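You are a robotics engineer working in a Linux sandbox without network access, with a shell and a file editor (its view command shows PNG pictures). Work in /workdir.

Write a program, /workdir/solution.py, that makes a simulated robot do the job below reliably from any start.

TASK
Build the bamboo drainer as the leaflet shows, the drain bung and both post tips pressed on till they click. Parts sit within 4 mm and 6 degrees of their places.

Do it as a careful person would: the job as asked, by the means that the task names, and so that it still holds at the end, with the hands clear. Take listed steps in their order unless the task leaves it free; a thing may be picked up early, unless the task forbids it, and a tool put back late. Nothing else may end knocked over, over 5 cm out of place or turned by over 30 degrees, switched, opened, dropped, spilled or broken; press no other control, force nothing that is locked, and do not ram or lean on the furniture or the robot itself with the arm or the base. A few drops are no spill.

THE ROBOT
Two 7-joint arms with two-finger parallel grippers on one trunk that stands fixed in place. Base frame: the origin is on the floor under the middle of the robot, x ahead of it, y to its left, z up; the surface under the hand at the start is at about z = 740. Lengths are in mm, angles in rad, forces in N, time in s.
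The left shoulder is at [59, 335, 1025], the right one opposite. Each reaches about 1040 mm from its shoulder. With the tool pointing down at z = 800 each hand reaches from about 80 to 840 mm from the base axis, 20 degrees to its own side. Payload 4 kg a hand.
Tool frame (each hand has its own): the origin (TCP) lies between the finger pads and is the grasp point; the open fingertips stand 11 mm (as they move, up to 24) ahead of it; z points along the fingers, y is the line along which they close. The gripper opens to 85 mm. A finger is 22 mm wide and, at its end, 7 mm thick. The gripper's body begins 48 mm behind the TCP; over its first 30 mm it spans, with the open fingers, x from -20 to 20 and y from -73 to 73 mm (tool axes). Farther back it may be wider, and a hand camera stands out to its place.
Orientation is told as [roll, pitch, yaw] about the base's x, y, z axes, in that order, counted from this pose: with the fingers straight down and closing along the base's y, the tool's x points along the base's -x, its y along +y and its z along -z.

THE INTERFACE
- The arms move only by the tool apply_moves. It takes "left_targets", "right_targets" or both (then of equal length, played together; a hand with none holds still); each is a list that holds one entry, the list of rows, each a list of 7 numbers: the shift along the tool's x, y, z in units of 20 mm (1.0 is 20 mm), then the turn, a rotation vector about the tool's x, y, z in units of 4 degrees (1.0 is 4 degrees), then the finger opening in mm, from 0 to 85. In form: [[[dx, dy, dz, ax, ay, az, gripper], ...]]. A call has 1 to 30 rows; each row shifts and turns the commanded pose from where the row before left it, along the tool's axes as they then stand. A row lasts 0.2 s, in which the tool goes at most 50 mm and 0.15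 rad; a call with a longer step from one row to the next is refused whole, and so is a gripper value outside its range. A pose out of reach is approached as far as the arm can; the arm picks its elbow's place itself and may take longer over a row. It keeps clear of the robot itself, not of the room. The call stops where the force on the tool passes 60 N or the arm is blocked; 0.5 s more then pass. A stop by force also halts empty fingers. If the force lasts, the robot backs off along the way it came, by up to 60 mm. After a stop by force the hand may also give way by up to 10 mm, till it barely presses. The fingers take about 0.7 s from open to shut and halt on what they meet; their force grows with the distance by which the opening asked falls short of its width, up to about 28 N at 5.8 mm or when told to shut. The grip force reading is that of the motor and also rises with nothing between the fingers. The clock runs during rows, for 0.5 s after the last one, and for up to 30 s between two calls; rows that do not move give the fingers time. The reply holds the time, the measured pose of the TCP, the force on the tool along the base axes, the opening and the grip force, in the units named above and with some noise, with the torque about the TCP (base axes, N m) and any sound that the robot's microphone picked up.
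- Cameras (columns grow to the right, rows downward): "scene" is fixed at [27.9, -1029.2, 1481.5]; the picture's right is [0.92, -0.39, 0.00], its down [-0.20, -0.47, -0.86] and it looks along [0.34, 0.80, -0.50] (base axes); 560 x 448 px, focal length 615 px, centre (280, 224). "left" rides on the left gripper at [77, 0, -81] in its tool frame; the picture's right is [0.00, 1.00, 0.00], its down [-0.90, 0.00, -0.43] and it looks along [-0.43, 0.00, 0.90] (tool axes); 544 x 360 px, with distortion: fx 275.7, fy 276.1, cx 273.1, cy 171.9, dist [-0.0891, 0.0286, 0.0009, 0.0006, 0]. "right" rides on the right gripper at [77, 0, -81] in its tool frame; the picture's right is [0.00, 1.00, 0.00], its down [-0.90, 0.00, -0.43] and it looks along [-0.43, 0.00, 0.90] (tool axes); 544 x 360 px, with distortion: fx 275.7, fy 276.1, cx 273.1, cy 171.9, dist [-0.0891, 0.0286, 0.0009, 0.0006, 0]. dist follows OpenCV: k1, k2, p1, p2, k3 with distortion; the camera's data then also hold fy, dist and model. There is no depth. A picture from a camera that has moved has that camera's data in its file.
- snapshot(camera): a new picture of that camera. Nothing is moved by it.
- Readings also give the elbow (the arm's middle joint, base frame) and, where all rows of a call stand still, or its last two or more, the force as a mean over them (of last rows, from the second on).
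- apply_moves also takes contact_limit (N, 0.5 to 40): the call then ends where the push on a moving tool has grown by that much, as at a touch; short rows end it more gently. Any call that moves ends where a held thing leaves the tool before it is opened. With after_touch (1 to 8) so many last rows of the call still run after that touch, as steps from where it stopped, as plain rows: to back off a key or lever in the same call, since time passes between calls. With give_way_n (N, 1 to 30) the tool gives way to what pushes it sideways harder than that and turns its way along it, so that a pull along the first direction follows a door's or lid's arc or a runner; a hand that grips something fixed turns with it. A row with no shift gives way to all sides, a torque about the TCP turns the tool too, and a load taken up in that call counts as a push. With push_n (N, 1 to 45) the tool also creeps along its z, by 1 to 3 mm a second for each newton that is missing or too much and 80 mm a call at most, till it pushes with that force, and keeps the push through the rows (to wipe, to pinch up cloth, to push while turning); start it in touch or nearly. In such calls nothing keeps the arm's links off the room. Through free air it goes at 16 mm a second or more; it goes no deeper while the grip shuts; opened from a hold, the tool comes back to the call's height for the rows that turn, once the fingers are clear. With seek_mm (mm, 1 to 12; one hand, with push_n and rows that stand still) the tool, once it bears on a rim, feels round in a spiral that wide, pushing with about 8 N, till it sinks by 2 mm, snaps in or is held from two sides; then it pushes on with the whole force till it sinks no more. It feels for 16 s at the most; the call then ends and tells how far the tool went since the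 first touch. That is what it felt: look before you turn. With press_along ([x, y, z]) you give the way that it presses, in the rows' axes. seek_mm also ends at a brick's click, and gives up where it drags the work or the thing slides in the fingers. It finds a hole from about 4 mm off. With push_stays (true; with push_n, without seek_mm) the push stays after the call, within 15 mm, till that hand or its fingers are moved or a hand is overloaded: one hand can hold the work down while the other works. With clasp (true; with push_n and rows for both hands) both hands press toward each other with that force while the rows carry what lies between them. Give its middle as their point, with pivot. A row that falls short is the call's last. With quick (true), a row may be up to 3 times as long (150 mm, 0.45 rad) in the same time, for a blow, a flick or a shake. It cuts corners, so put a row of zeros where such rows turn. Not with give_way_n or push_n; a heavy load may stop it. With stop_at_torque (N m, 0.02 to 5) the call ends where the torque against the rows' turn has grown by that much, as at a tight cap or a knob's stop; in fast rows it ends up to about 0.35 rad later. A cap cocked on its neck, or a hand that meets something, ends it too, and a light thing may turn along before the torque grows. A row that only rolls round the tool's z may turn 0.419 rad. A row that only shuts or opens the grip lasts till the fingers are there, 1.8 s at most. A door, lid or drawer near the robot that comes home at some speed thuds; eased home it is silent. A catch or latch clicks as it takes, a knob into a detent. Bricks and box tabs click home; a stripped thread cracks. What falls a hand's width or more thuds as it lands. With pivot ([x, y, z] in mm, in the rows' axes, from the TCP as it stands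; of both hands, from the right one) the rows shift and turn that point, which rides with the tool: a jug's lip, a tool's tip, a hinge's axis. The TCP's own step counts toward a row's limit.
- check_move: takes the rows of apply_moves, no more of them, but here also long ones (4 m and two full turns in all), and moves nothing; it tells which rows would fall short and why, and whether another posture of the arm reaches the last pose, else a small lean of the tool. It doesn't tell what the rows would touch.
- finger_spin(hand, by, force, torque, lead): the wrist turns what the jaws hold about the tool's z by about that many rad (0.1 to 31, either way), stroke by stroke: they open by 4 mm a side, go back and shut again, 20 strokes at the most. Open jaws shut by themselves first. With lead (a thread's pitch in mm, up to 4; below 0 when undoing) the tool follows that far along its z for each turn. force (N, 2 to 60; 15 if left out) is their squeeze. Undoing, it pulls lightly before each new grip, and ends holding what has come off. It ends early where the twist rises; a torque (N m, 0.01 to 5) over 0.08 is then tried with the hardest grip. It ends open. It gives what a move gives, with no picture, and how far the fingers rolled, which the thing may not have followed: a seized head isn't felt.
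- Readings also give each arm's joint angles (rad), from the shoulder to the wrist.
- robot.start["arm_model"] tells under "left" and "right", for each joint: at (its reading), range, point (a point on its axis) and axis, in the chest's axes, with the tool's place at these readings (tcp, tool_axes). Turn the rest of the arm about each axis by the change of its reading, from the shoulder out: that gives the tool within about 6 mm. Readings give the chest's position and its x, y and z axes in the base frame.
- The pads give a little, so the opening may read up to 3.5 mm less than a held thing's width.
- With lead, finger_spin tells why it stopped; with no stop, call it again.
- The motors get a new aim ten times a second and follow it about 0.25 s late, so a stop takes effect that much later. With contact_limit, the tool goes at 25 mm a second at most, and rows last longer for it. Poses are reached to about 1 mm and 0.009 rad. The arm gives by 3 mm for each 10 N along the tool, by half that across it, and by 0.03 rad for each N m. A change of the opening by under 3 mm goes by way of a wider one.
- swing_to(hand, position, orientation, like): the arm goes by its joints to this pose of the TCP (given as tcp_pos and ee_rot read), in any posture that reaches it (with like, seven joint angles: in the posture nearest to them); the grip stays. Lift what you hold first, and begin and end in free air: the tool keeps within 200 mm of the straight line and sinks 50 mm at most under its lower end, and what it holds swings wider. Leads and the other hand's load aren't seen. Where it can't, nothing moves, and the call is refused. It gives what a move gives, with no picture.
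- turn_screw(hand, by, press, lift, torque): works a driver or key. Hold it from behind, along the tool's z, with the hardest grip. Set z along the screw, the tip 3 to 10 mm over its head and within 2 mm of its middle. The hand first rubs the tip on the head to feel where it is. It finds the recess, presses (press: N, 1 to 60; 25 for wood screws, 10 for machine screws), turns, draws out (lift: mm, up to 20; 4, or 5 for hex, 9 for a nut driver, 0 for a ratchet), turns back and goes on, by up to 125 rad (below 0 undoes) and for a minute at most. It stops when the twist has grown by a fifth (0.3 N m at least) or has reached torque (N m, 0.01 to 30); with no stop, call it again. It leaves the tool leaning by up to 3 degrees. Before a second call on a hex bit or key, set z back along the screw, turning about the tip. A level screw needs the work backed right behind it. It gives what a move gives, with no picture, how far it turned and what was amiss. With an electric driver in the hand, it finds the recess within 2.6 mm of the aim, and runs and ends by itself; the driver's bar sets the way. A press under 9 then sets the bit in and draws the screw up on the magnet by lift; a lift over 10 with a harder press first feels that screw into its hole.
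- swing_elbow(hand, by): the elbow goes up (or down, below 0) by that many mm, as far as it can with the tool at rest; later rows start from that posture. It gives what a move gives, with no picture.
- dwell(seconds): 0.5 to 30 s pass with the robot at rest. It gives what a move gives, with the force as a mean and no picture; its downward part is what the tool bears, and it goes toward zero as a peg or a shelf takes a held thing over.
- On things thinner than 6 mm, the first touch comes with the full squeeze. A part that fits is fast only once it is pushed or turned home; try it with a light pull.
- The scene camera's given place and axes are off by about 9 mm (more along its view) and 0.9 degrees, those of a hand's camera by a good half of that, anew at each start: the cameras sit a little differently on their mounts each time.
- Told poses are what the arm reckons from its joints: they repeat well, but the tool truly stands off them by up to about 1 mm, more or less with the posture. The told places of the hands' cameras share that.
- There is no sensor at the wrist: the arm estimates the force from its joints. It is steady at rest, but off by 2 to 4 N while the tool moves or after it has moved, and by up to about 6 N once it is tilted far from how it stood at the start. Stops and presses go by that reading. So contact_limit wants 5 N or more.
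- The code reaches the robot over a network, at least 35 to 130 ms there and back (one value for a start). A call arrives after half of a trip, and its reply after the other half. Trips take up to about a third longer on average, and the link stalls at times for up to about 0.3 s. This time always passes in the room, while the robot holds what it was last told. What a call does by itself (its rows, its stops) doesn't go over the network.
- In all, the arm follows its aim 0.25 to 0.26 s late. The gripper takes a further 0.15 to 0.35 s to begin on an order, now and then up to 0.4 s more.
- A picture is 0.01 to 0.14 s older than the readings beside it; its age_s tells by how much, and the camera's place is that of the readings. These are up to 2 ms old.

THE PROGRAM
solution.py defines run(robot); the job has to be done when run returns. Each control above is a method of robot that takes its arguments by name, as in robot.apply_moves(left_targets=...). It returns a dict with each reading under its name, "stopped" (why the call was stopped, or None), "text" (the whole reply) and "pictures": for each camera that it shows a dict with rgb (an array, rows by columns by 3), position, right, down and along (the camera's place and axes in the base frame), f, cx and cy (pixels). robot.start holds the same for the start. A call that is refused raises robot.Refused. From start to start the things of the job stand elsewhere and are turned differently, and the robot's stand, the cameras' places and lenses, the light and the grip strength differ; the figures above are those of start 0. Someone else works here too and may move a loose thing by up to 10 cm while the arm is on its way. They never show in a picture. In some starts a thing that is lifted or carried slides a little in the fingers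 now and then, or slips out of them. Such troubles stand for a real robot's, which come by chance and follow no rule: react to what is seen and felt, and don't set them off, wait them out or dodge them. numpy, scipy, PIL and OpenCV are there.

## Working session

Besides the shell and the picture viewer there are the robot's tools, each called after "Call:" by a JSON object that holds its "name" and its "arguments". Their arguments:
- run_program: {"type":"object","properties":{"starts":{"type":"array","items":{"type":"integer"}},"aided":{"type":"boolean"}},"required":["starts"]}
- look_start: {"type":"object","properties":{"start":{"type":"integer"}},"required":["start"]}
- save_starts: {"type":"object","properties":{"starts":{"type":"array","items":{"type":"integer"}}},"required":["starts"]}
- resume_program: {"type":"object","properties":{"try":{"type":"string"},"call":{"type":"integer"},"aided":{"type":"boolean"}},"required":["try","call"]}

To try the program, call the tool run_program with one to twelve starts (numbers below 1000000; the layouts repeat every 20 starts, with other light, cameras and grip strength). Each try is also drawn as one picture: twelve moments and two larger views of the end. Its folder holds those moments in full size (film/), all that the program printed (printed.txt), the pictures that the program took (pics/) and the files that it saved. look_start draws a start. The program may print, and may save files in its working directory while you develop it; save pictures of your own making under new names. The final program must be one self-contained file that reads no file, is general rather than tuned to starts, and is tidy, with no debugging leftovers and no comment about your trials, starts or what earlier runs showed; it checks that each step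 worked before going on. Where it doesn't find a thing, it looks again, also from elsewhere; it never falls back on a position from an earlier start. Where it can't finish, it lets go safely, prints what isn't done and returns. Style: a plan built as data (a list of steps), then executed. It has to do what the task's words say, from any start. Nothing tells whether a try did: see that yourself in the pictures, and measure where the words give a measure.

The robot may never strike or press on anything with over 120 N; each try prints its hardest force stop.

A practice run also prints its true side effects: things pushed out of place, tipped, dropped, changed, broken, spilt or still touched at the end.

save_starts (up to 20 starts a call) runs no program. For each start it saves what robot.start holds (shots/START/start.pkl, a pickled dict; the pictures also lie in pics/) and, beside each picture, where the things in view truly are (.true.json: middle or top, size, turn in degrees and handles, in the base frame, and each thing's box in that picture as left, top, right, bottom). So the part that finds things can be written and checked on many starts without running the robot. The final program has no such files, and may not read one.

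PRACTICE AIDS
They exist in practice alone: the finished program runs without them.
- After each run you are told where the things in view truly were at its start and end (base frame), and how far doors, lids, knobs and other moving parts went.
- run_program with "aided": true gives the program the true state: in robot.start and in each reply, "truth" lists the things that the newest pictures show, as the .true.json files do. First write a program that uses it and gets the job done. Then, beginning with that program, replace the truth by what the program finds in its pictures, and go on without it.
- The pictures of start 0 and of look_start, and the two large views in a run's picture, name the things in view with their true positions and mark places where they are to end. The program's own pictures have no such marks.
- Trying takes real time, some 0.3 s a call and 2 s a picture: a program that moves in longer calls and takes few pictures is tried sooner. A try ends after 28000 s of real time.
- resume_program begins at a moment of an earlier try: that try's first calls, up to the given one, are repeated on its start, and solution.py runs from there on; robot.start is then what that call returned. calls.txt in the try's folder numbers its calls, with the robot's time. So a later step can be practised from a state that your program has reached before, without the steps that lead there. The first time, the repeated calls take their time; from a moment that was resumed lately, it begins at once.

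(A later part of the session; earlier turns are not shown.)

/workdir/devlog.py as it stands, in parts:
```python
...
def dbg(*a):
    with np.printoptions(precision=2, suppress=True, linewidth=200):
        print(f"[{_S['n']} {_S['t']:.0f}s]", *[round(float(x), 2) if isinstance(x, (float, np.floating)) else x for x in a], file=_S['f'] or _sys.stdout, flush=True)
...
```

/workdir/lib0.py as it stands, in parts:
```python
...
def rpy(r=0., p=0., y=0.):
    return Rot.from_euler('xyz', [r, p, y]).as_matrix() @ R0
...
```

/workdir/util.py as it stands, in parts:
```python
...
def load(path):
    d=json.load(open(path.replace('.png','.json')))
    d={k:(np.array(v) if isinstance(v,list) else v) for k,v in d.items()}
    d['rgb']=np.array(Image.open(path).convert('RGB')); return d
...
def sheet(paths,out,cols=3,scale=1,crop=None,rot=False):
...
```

Call:
{"name": "run_program", "arguments": {"starts": [1,4,5,11,12,15,16,17], "aided": true}}

```text
start 1: the program ran to its end; ended at 62 s after 43 calls; force stops 0; side effects: none; picture: runs/008_start1/film.png
truly, at the start (base frame, mm): drainer base middle [527.0, -48.0, 753.0], turned -90.0 degrees; bamboo rail middle [307.0, 49.0, 751.0], turned -88.0 degrees; bamboo rail middle [368.0, -103.0, 751.0], turned -83.0 degrees; bamboo peg middle [381.0, 234.0, 790.0], turned -97.0 degrees; bamboo peg middle [422.0, 230.0, 790.0], turned -97.0 degrees; bamboo peg middle [464.0, 225.0, 790.0], turned -97.0 degrees; bamboo peg middle [506.0, 220.0, 790.0], turned -97.0 degrees; bamboo peg middle [548.0, 215.0, 790.0], turned -97.0 degrees; bamboo peg middle [376.0, 191.0, 790.0], turned -97.0 degrees; bamboo peg middle [417.0, 186.0, 790.0], turned -97.0 degrees; bamboo peg middle [459.0, 181.0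, 790.0], turned -97.0 degrees; bamboo peg middle [501.0, 176.0, 790.0], turned -97.0 degrees; bamboo peg middle [543.0, 172.0, 790.0], turned -97.0 degrees; glass post middle [589.0, 210.0, 807.0], turned -97.0 degrees; glass post middle [584.0, 167.0, 807.0], turned -97.0 degrees; cutlery cup middle [560.0, -247.0, 784.0], turned -98.0 degrees
truly, at the end (base frame, mm): drainer base middle [527.0, -48.0, 753.0], turned -90.0 degrees; bamboo rail middle [307.0, 49.0, 751.0], turned -88.0 degrees; bamboo rail middle [368.0, -103.0, 751.0], turned -83.0 degrees; bamboo peg middle [381.0, 234.0, 790.0], turned -97.0 degrees; bamboo peg middle [422.0, 230.0, 790.0], turned -97.0 degrees; bamboo peg middle [464.0, 225.0, 790.0], turned -97.0 degrees; bamboo peg middle [506.0, 220.0, 790.0], turned -97.0 degrees; bamboo peg middle [548.0, 215.0, 790.0], turned -97.0 degrees; bamboo peg middle [376.0, 191.0, 790.0], turned -97.0 degrees; bamboo peg middle [417.0, 186.0, 790.0], turned -97.0 degrees; bamboo peg middle [459.0, 181.0, 790.0], turned -97.0 degrees; bamboo peg middle [501.0, 176.0, 790.0], turned -97.0 degrees; bamboo peg middle [543.0, 172.0, 790.0], turned -97.0 degrees; glass post middle [589.0, 210.0, 807.0], turned -97.0 degrees; glass post middle [584.0, 167.0, 807.0], turned -97.0 degrees; cutlery cup middle [560.0, -247.0, 784.0], turned -98.0 degrees

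start 4: the program ran to its end; ended at 53 s after 43 calls; force stops 0; side effects: none; picture: runs/008_start4/film.png
truly, at the start (base frame, mm): drainer base middle [541.0, 56.0, 753.0], turned -91.0 degrees; bamboo rail middle [355.0, 36.0, 751.0], turned -89.0 degrees; bamboo rail middle [473.0, 348.0, 751.0], turned 2.0 degrees; bamboo peg middle [465.0, 293.0, 790.0], turned -91.0 degrees; bamboo peg middle [507.0, 293.0, 790.0], turned -91.0 degrees; bamboo peg middle [549.0, 292.0, 790.0], turned -91.0 degrees; bamboo peg middle [591.0, 291.0, 790.0], turned -91.0 degrees; bamboo peg middle [633.0, 290.0, 790.0], turned -91.0 degrees; bamboo peg middle [464.0, 249.0, 790.0], turned -91.0 degrees; bamboo peg middle [506.0, 249.0, 790.0], turned -91.0 degrees; bamboo peg middle [548.0, 248.0, 790.0], turned -91.0 degrees; bamboo peg middle [590.0, 247.0, 790.0], turned -91.0 degrees; bamboo peg middle [632.0, 246.0, 790.0], turned -91.0 degrees; glass post middle [675.0, 289.0, 807.0], turned -91.0 degrees; glass post middle [674.0, 245.0, 807.0], turned -91.0 degrees; cutlery cup middle [665.0, -172.0, 784.0], turned -134.0 degrees
truly, at the end (base frame, mm): drainer base middle [541.0, 56.0, 753.0], turned -91.0 degrees; bamboo rail middle [355.0, 36.0, 751.0], turned -89.0 degrees; bamboo rail middle [473.0, 348.0, 751.0], turned 2.0 degrees; bamboo peg middle [465.0, 293.0, 790.0], turned -91.0 degrees; bamboo peg middle [507.0, 293.0, 790.0], turned -91.0 degrees; bamboo peg middle [549.0, 292.0, 790.0], turned -91.0 degrees; bamboo peg middle [591.0, 291.0, 790.0], turned -91.0 degrees; bamboo peg middle [633.0, 290.0, 790.0], turned -91.0 degrees; bamboo peg middle [464.0, 249.0, 790.0], turned -91.0 degrees; bamboo peg middle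 [506.0, 249.0, 790.0], turned -91.0 degrees; bamboo peg middle [548.0, 248.0, 790.0], turned -91.0 degrees; bamboo peg middle [590.0, 247.0, 790.0], turned -91.0 degrees; bamboo peg middle [632.0, 246.0, 790.0], turned -91.0 degrees; glass post middle [675.0, 289.0, 807.0], turned -91.0 degrees; glass post middle [674.0, 245.0, 807.0], turned -91.0 degrees; cutlery cup middle [665.0, -172.0, 784.0], turned -134.0 degrees

start 5: the program ran to its end; ended at 52 s after 43 calls; force stops 0; side effects: none; picture: runs/008_start5/film.png
truly, at the start (base frame, mm): drainer base middle [553.0, -18.0, 753.0], turned -90.0 degrees; bamboo rail middle [361.0, 84.0, 751.0], turned -78.0 degrees; bamboo rail middle [423.0, -5.0, 751.0], turned -90.0 degrees; bamboo peg middle [365.0, 284.0, 790.0], turned -93.0 degrees; bamboo peg middle [407.0, 282.0, 790.0], turned -93.0 degrees; bamboo peg middle [449.0, 279.0, 790.0], turned -93.0 degrees; bamboo peg middle [491.0, 277.0, 790.0], turned -93.0 degrees; bamboo peg middle [533.0, 274.0, 790.0], turned -93.0 degrees; bamboo peg middle [363.0, 241.0, 790.0], turned -93.0 degrees; bamboo peg middle [405.0, 238.0, 790.0], turned -93.0 degrees; bamboo peg middle [447.0, 235.0, 790.0], turned -93.0 degrees; bamboo peg middle [488.0, 233.0, 790.0], turned -93.0 degrees; bamboo peg middle [530.0, 230.0, 790.0], turned -93.0 degrees; glass post middle [575.0, 272.0, 807.0], turned -93.0 degrees; glass post middle [572.0, 228.0, 807.0], turned -93.0 degrees; cutlery cup middle [778.0, -214.0, 784.0], turned 145.0 degrees
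truly, at the end (base frame, mm): drainer base middle [553.0, -18.0, 753.0], turned -90.0 degrees; bamboo rail middle [361.0, 84.0, 751.0], turned -78.0 degrees; bamboo rail middle [423.0, -5.0, 751.0], turned -90.0 degrees; bamboo peg middle [365.0, 284.0, 790.0], turned -93.0 degrees; bamboo peg middle [407.0, 282.0, 790.0], turned -93.0 degrees; bamboo peg middle [449.0, 279.0, 790.0], turned -93.0 degrees; bamboo peg middle [491.0, 277.0, 790.0], turned -93.0 degrees; bamboo peg middle [533.0, 274.0, 790.0], turned -93.0 degrees; bamboo peg middle [363.0, 241.0, 790.0], turned -93.0 degrees; bamboo peg middle [405.0, 238.0, 790.0], turned -93.0 degrees; bamboo peg middle [447.0, 235.0, 790.0], turned -93.0 degrees; bamboo peg middle [488.0, 233.0, 790.0], turned -93.0 degrees; bamboo peg middle [530.0, 230.0, 790.0], turned -93.0 degrees; glass post middle [575.0, 272.0, 807.0], turned -93.0 degrees; glass post middle [572.0, 228.0, 807.0], turned -93.0 degrees; cutlery cup middle [778.0, -214.0, 784.0], turned 145.0 degrees

start 11: the program ran to its end; ended at 52 s after 43 calls; force stops 0; side effects: none; picture: runs/008_start11/film.png
truly, at the start (base frame, mm): drainer base middle [481.0, 88.0, 753.0], turned -90.0 degrees; bamboo rail middle [252.0, 153.0, 751.0], turned -97.0 degrees; bamboo rail middle [314.0, 23.0, 751.0], turned 89.0 degrees; bamboo peg middle [273.0, 380.0, 790.0], turned -91.0 degrees; bamboo peg middle [315.0, 379.0, 790.0], turned -91.0 degrees; bamboo peg middle [357.0, 379.0, 790.0], turned -91.0 degrees; bamboo peg middle [399.0, 378.0, 790.0], turned -91.0 degrees; bamboo peg middle [441.0, 377.0, 790.0], turned -91.0 degrees; bamboo peg middle [273.0, 336.0, 790.0], turned -91.0 degrees; bamboo peg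 middle [315.0, 335.0, 790.0], turned -91.0 degrees; bamboo peg middle [357.0, 335.0, 790.0], turned -91.0 degrees; bamboo peg middle [399.0, 334.0, 790.0], turned -91.0 degrees; bamboo peg middle [441.0, 333.0, 790.0], turned -91.0 degrees; glass post middle [483.0, 377.0, 807.0], turned -91.0 degrees; glass post middle [483.0, 333.0, 807.0], turned -91.0 degrees; cutlery cup middle [476.0, -119.0, 784.0], turned -72.0 degrees
truly, at the end (base frame, mm): drainer base middle [481.0, 88.0, 753.0], turned -90.0 degrees; bamboo rail middle [252.0, 153.0, 751.0], turned -97.0 degrees; bamboo rail middle [314.0, 23.0, 751.0], turned 89.0 degrees; bamboo peg middle [273.0, 380.0, 790.0], turned -91.0 degrees; bamboo peg middle [315.0, 379.0, 790.0], turned -91.0 degrees; bamboo peg middle [357.0, 379.0, 790.0], turned -91.0 degrees; bamboo peg middle [399.0, 378.0, 790.0], turned -91.0 degrees; bamboo peg middle [441.0, 377.0, 790.0], turned -91.0 degrees; bamboo peg middle [273.0, 336.0, 790.0], turned -91.0 degrees; bamboo peg middle [315.0, 335.0, 790.0], turned -91.0 degrees; bamboo peg middle [357.0, 335.0, 790.0], turned -91.0 degrees; bamboo peg middle [399.0, 334.0, 790.0], turned -91.0 degrees; bamboo peg middle [441.0, 333.0, 790.0], turned -91.0 degrees; glass post middle [483.0, 377.0, 807.0], turned -91.0 degrees; glass post middle [483.0, 333.0, 807.0], turned -91.0 degrees; cutlery cup middle [476.0, -119.0, 784.0], turned -72.0 degrees

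start 12: the program ran to its end; ended at 63 s after 43 calls; force stops 0; side effects: none; picture: runs/008_start12/film.png
truly, at the start (base frame, mm): drainer base middle [454.0, 9.0, 753.0], turned -89.0 degrees; bamboo rail middle [243.0, -65.0, 751.0], turned 97.0 degrees; bamboo rail middle [296.0, 52.0, 751.0], turned -90.0 degrees; bamboo peg middle [250.0, 249.0, 790.0], turned -91.0 degrees; bamboo peg middle [292.0, 248.0, 790.0], turned -91.0 degrees; bamboo peg middle [334.0, 247.0, 790.0], turned -91.0 degrees; bamboo peg middle [376.0, 247.0, 790.0], turned -91.0 degrees; bamboo peg middle [418.0, 246.0, 790.0], turned -91.0 degrees; bamboo peg middle [249.0, 205.0, 790.0], turned -91.0 degrees; bamboo peg middle [291.0, 204.0, 790.0], turned -91.0 degrees; bamboo peg middle [333.0, 203.0, 790.0], turned -91.0 degrees; bamboo peg middle [375.0, 203.0, 790.0], turned -91.0 degrees; bamboo peg middle [417.0, 202.0, 790.0], turned -91.0 degrees; glass post middle [460.0, 245.0, 807.0], turned -91.0 degrees; glass post middle [459.0, 201.0, 807.0], turned -91.0 degrees; cutlery cup middle [484.0, -213.0, 784.0], turned 137.0 degrees
truly, at the end (base frame, mm): drainer base middle [454.0, 9.0, 753.0], turned -89.0 degrees; bamboo rail middle [243.0, -65.0, 751.0], turned 97.0 degrees; bamboo rail middle [296.0, 52.0, 751.0], turned -90.0 degrees; bamboo peg middle [250.0, 249.0, 790.0], turned -91.0 degrees; bamboo peg middle [292.0, 248.0, 790.0], turned -91.0 degrees; bamboo peg middle [334.0, 247.0, 790.0], turned -91.0 degrees; bamboo peg middle [376.0, 247.0, 790.0], turned -91.0 degrees; bamboo peg middle [418.0, 246.0, 790.0], turned -91.0 degrees; bamboo peg middle [249.0, 205.0, 790.0], turned -91.0 degrees; bamboo peg middle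 [291.0, 204.0, 790.0], turned -91.0 degrees; bamboo peg middle [333.0, 203.0, 790.0], turned -91.0 degrees; bamboo peg middle [375.0, 203.0, 790.0], turned -91.0 degrees; bamboo peg middle [417.0, 202.0, 790.0], turned -91.0 degrees; glass post middle [460.0, 245.0, 807.0], turned -91.0 degrees; glass post middle [459.0, 201.0, 807.0], turned -91.0 degrees; cutlery cup middle [484.0, -213.0, 784.0], turned 137.0 degrees

start 15: the program ran to its end; ended at 56 s after 43 calls; force stops 0; side effects: none; picture: runs/008_start15/film.png
truly, at the start (base frame, mm): drainer base middle [458.0, 102.0, 753.0], turned -92.0 degrees; bamboo rail middle [256.0, 83.0, 751.0], turned -90.0 degrees; bamboo rail middle [307.0, 102.0, 751.0], turned -92.0 degrees; bamboo peg middle [261.0, 341.0, 790.0], turned -86.0 degrees; bamboo peg middle [303.0, 345.0, 790.0], turned -86.0 degrees; bamboo peg middle [345.0, 348.0, 790.0], turned -86.0 degrees; bamboo peg middle [387.0, 351.0, 790.0], turned -86.0 degrees; bamboo peg middle [429.0, 355.0, 790.0], turned -86.0 degrees; bamboo peg middle [265.0, 298.0, 790.0], turned -86.0 degrees; bamboo peg middle [307.0, 301.0, 790.0], turned -86.0 degrees; bamboo peg middle [348.0, 304.0, 790.0], turned -86.0 degrees; bamboo peg middle [390.0, 307.0, 790.0], turned -86.0 degrees; bamboo peg middle [432.0, 311.0, 790.0], turned -86.0 degrees; glass post middle [471.0, 358.0, 807.0], turned -86.0 degrees; glass post middle [474.0, 314.0, 807.0], turned -86.0 degrees; cutlery cup middle [536.0, -121.0, 784.0], turned -50.0 degrees
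truly, at the end (base frame, mm): drainer base middle [458.0, 102.0, 753.0], turned -92.0 degrees; bamboo rail middle [256.0, 83.0, 751.0], turned -90.0 degrees; bamboo rail middle [307.0, 102.0, 751.0], turned -92.0 degrees; bamboo peg middle [261.0, 341.0, 790.0], turned -86.0 degrees; bamboo peg middle [303.0, 345.0, 790.0], turned -86.0 degrees; bamboo peg middle [345.0, 348.0, 790.0], turned -86.0 degrees; bamboo peg middle [387.0, 351.0, 790.0], turned -86.0 degrees; bamboo peg middle [429.0, 355.0, 790.0], turned -86.0 degrees; bamboo peg middle [265.0, 298.0, 790.0], turned -86.0 degrees; bamboo peg middle [307.0, 301.0, 790.0], turned -86.0 degrees; bamboo peg middle [348.0, 304.0, 790.0], turned -86.0 degrees; bamboo peg middle [390.0, 307.0, 790.0], turned -86.0 degrees; bamboo peg middle [432.0, 311.0, 790.0], turned -86.0 degrees; glass post middle [471.0, 358.0, 807.0], turned -86.0 degrees; glass post middle [474.0, 314.0, 807.0], turned -86.0 degrees; cutlery cup middle [536.0, -121.0, 784.0], turned -50.0 degrees

start 16: the program ran to its end; ended at 52 s after 43 calls; force stops 0; side effects: none; picture: runs/008_start16/film.png
truly, at the start (base frame, mm): drainer base middle [533.0, 80.0, 753.0], turned -91.0 degrees; bamboo rail middle [308.0, 156.0, 751.0], turned -105.0 degrees; bamboo rail middle [400.0, 74.0, 751.0], turned -91.0 degrees; bamboo peg middle [320.0, 339.0, 790.0], turned -77.0 degrees; bamboo peg middle [361.0, 349.0, 790.0], turned -77.0 degrees; bamboo peg middle [402.0, 358.0, 790.0], turned -77.0 degrees; bamboo peg middle [443.0, 367.0, 790.0], turned -77.0 degrees; bamboo peg middle [484.0, 376.0, 790.0], turned -77.0 degrees; bamboo peg middle [330.0, 296.0, 790.0], turned -77.0 degrees; bamboo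 peg middle [371.0, 306.0, 790.0], turned -77.0 degrees; bamboo peg middle [412.0, 315.0, 790.0], turned -77.0 degrees; bamboo peg middle [453.0, 324.0, 790.0], turned -77.0 degrees; bamboo peg middle [494.0, 333.0, 790.0], turned -77.0 degrees; glass post middle [525.0, 385.0, 807.0], turned -77.0 degrees; glass post middle [535.0, 342.0, 807.0], turned -77.0 degrees; cutlery cup middle [569.0, -119.0, 784.0], turned -85.0 degrees
truly, at the end (base frame, mm): drainer base middle [533.0, 80.0, 753.0], turned -91.0 degrees; bamboo rail middle [308.0, 156.0, 751.0], turned -105.0 degrees; bamboo rail middle [400.0, 74.0, 751.0], turned -91.0 degrees; bamboo peg middle [320.0, 339.0, 790.0], turned -77.0 degrees; bamboo peg middle [361.0, 349.0, 790.0], turned -77.0 degrees; bamboo peg middle [402.0, 358.0, 790.0], turned -77.0 degrees; bamboo peg middle [443.0, 367.0, 790.0], turned -77.0 degrees; bamboo peg middle [484.0, 376.0, 790.0], turned -77.0 degrees; bamboo peg middle [330.0, 296.0, 790.0], turned -77.0 degrees; bamboo peg middle [371.0, 306.0, 790.0], turned -77.0 degrees; bamboo peg middle [412.0, 315.0, 790.0], turned -77.0 degrees; bamboo peg middle [453.0, 324.0, 790.0], turned -77.0 degrees; bamboo peg middle [494.0, 333.0, 790.0], turned -77.0 degrees; glass post middle [525.0, 385.0, 807.0], turned -77.0 degrees; glass post middle [535.0, 342.0, 807.0], turned -77.0 degrees; cutlery cup middle [569.0, -119.0, 784.0], turned -85.0 degrees

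start 17: the program ran to its end; ended at 61 s after 43 calls; force stops 0; side effects: none; picture: runs/008_start17/film.png
truly, at the start (base frame, mm): drainer base middle [529.0, 7.0, 753.0], turned -92.0 degrees; bamboo rail middle [281.0, 43.0, 751.0], turned 87.0 degrees; bamboo rail middle [378.0, 41.0, 751.0], turned -87.0 degrees; bamboo peg middle [371.0, 263.0, 790.0], turned -92.0 degrees; bamboo peg middle [413.0, 261.0, 790.0], turned -92.0 degrees; bamboo peg middle [455.0, 260.0, 790.0], turned -92.0 degrees; bamboo peg middle [497.0, 258.0, 790.0], turned -92.0 degrees; bamboo peg middle [539.0, 257.0, 790.0], turned -92.0 degrees; bamboo peg middle [370.0, 219.0, 790.0], turned -92.0 degrees; bamboo peg middle [412.0, 217.0, 790.0], turned -92.0 degrees; bamboo peg middle [454.0, 216.0, 790.0], turned -92.0 degrees; bamboo peg middle [495.0, 214.0, 790.0], turned -92.0 degrees; bamboo peg middle [537.0, 213.0, 790.0], turned -92.0 degrees; glass post middle [581.0, 255.0, 807.0], turned -92.0 degrees; glass post middle [579.0, 211.0, 807.0], turned -92.0 degrees; cutlery cup middle [340.0, -255.0, 784.0], turned 49.0 degrees
truly, at the end (base frame, mm): drainer base middle [529.0, 7.0, 753.0], turned -92.0 degrees; bamboo rail middle [281.0, 43.0, 751.0], turned 87.0 degrees; bamboo rail middle [378.0, 41.0, 751.0], turned -87.0 degrees; bamboo peg middle [371.0, 263.0, 790.0], turned -92.0 degrees; bamboo peg middle [413.0, 261.0, 790.0], turned -92.0 degrees; bamboo peg middle [455.0, 260.0, 790.0], turned -92.0 degrees; bamboo peg middle [497.0, 258.0, 790.0], turned -92.0 degrees; bamboo peg middle [539.0, 257.0, 790.0], turned -92.0 degrees; bamboo peg middle [370.0, 219.0, 790.0], turned -92.0 degrees; bamboo peg middle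 [412.0, 217.0, 790.0], turned -92.0 degrees; bamboo peg middle [454.0, 216.0, 790.0], turned -92.0 degrees; bamboo peg middle [495.0, 214.0, 790.0], turned -92.0 degrees; bamboo peg middle [537.0, 213.0, 790.0], turned -92.0 degrees; glass post middle [581.0, 255.0, 807.0], turned -92.0 degrees; glass post middle [579.0, 211.0, 807.0], turned -92.0 degrees; cutlery cup middle [340.0, -255.0, 784.0], turned 49.0 degrees
```

```bash
cd /workdir
python3 - <<'EOF'
import pickle, numpy as np
from lib0 import rpy, Rot
from util import *
np.set_printoptions(suppress=True,linewidth=200)
for s in (15,):
  log=pickle.load(open(f'runs/008_start{s}/calls.pkl','rb'))
  for n,k,d in log:
    if 't' in d: last=d
    for h,p in d['pictures'].items():
        if h=='scene': continue
        R=rpy(*last[h+'_ee_rot']); A=np.stack([p['right'],p['down'],p['along']],1)
        print(s,h,(R.T@(p['position']-last[h+'_tcp_pos'])).round(1),(A.T@(last[h+'_tcp_pos']-p['position'])).round(1),(R.T@p['along']).round(4),last[h+'_joint angles'][6],last[h+'_elbow'][2],p['age_s'])
ps=sorted(glob.glob('runs/008_start5/pics/*t.png'))[2:]
sheet([ps[i] for i in (0,1,2,3,10,11,12,5,7)],'tmp/a.png',3,scale=.9)
EOF
```

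```text
15 right [ 76.    0.3 -81.8] [ -0.3  33.4 106.6] [-0.4306 -0.0009  0.9026] 2.347 1422.0 0.031
15 left [ 77.5  -0.1 -81.6] [  0.2  34.8 107. ] [-0.4308 -0.0005  0.9024] -2.705 1437.8 0.042
15 right [ 76.5   0.4 -81.7] [ -0.4  33.7 106.8] [-0.4318 -0.0009  0.902 ] 2.693 1365.9 0.034
15 right [ 75.9  -0.2 -82.2] [  0.1  33.2 106.8] [-0.43    0.0005  0.9029] 3.058 1400.0 0.055
15 right [ 76.    0.4 -81.9] [ -0.3  33.3 106.7] [-0.4306 -0.0007  0.9024] 2.875 1435.1 0.041
15 right [ 76.1   0.3 -81.8] [ -0.2  33.4 106.6] [-0.4308 -0.0008  0.9024] 2.723 1429.9 0.045
15 right [ 76.1   0.2 -82.3] [ -0.3  33.3 107. ] [-0.4306  0.002   0.9026] 2.723 1324.8 0.027
15 right [ 77.1   0.8 -82.1] [ -0.9  34.4 107.2] [-0.4298  0.0011  0.903 ] 1.274 1291.0 0.049
15 right [ 77.7  -0.5 -81.9] [  0.4  34.9 107.4] [-0.4298  0.0012  0.9029] -0.108 1253.9 0.044
15 right [ 77.7   0.1 -82.1] [ -0.1  34.9 107.5] [-0.4295 -0.0008  0.903 ] -0.033 1215.1 0.047
15 right [ 77.5   0.9 -81.9] [ -0.8  34.7 107.3] [-0.4307 -0.0007  0.9025] 1.354 1259.1 0.035
15 right [ 76.2   0.2 -82.1] [ -0.1  33.4 106.9] [-0.4304 -0.001   0.9026] 2.793 1299.0 0.041
15 left [ 77.8   0.1 -81.9] [ -0.1  35.  107.4] [-0.4304 -0.0002  0.9026] -2.632 1406.0 0.04
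15 left [ 78.1  -0.2 -80.9] [  0.3  35.4 106.7] [-0.4322 -0.0015  0.9017] -2.704 1351.0 0.041
15 left [ 77.4  -0.3 -81.5] [  0.4  34.8 106.9] [-0.43   -0.0007  0.9029] -3.065 1328.1 0.043
15 left [ 77.8  -0.  -81.3] [  0.1  35.  107. ] [-0.4323 -0.0008  0.9017] -2.904 1294.2 0.025
15 left [ 77.9  -0.1 -81.6] [ -0.1  35.  107.2] [-0.4321  0.0014  0.9019] -3.058 1159.0 0.039
15 left [ 77.5   0.2 -81.6] [ -0.1  34.9 107. ] [-0.43   -0.0003  0.9028] -3.063 1159.0 0.05
15 left [ 77.7   0.3 -81.7] [ -0.2  35.  107.2] [-0.43   -0.0006  0.9028] -3.061 1157.9 0.038
15 left [ 77.5   0.5 -81.4] [ -0.4  34.9 106.8] [-0.4303 -0.0009  0.9027] -3.061 1158.0 0.049
15 left [ 77.6  -0.1 -81.4] [  0.   35.1 106.8] [-0.4297  0.0008  0.903 ] -2.679 1173.2 0.04
```

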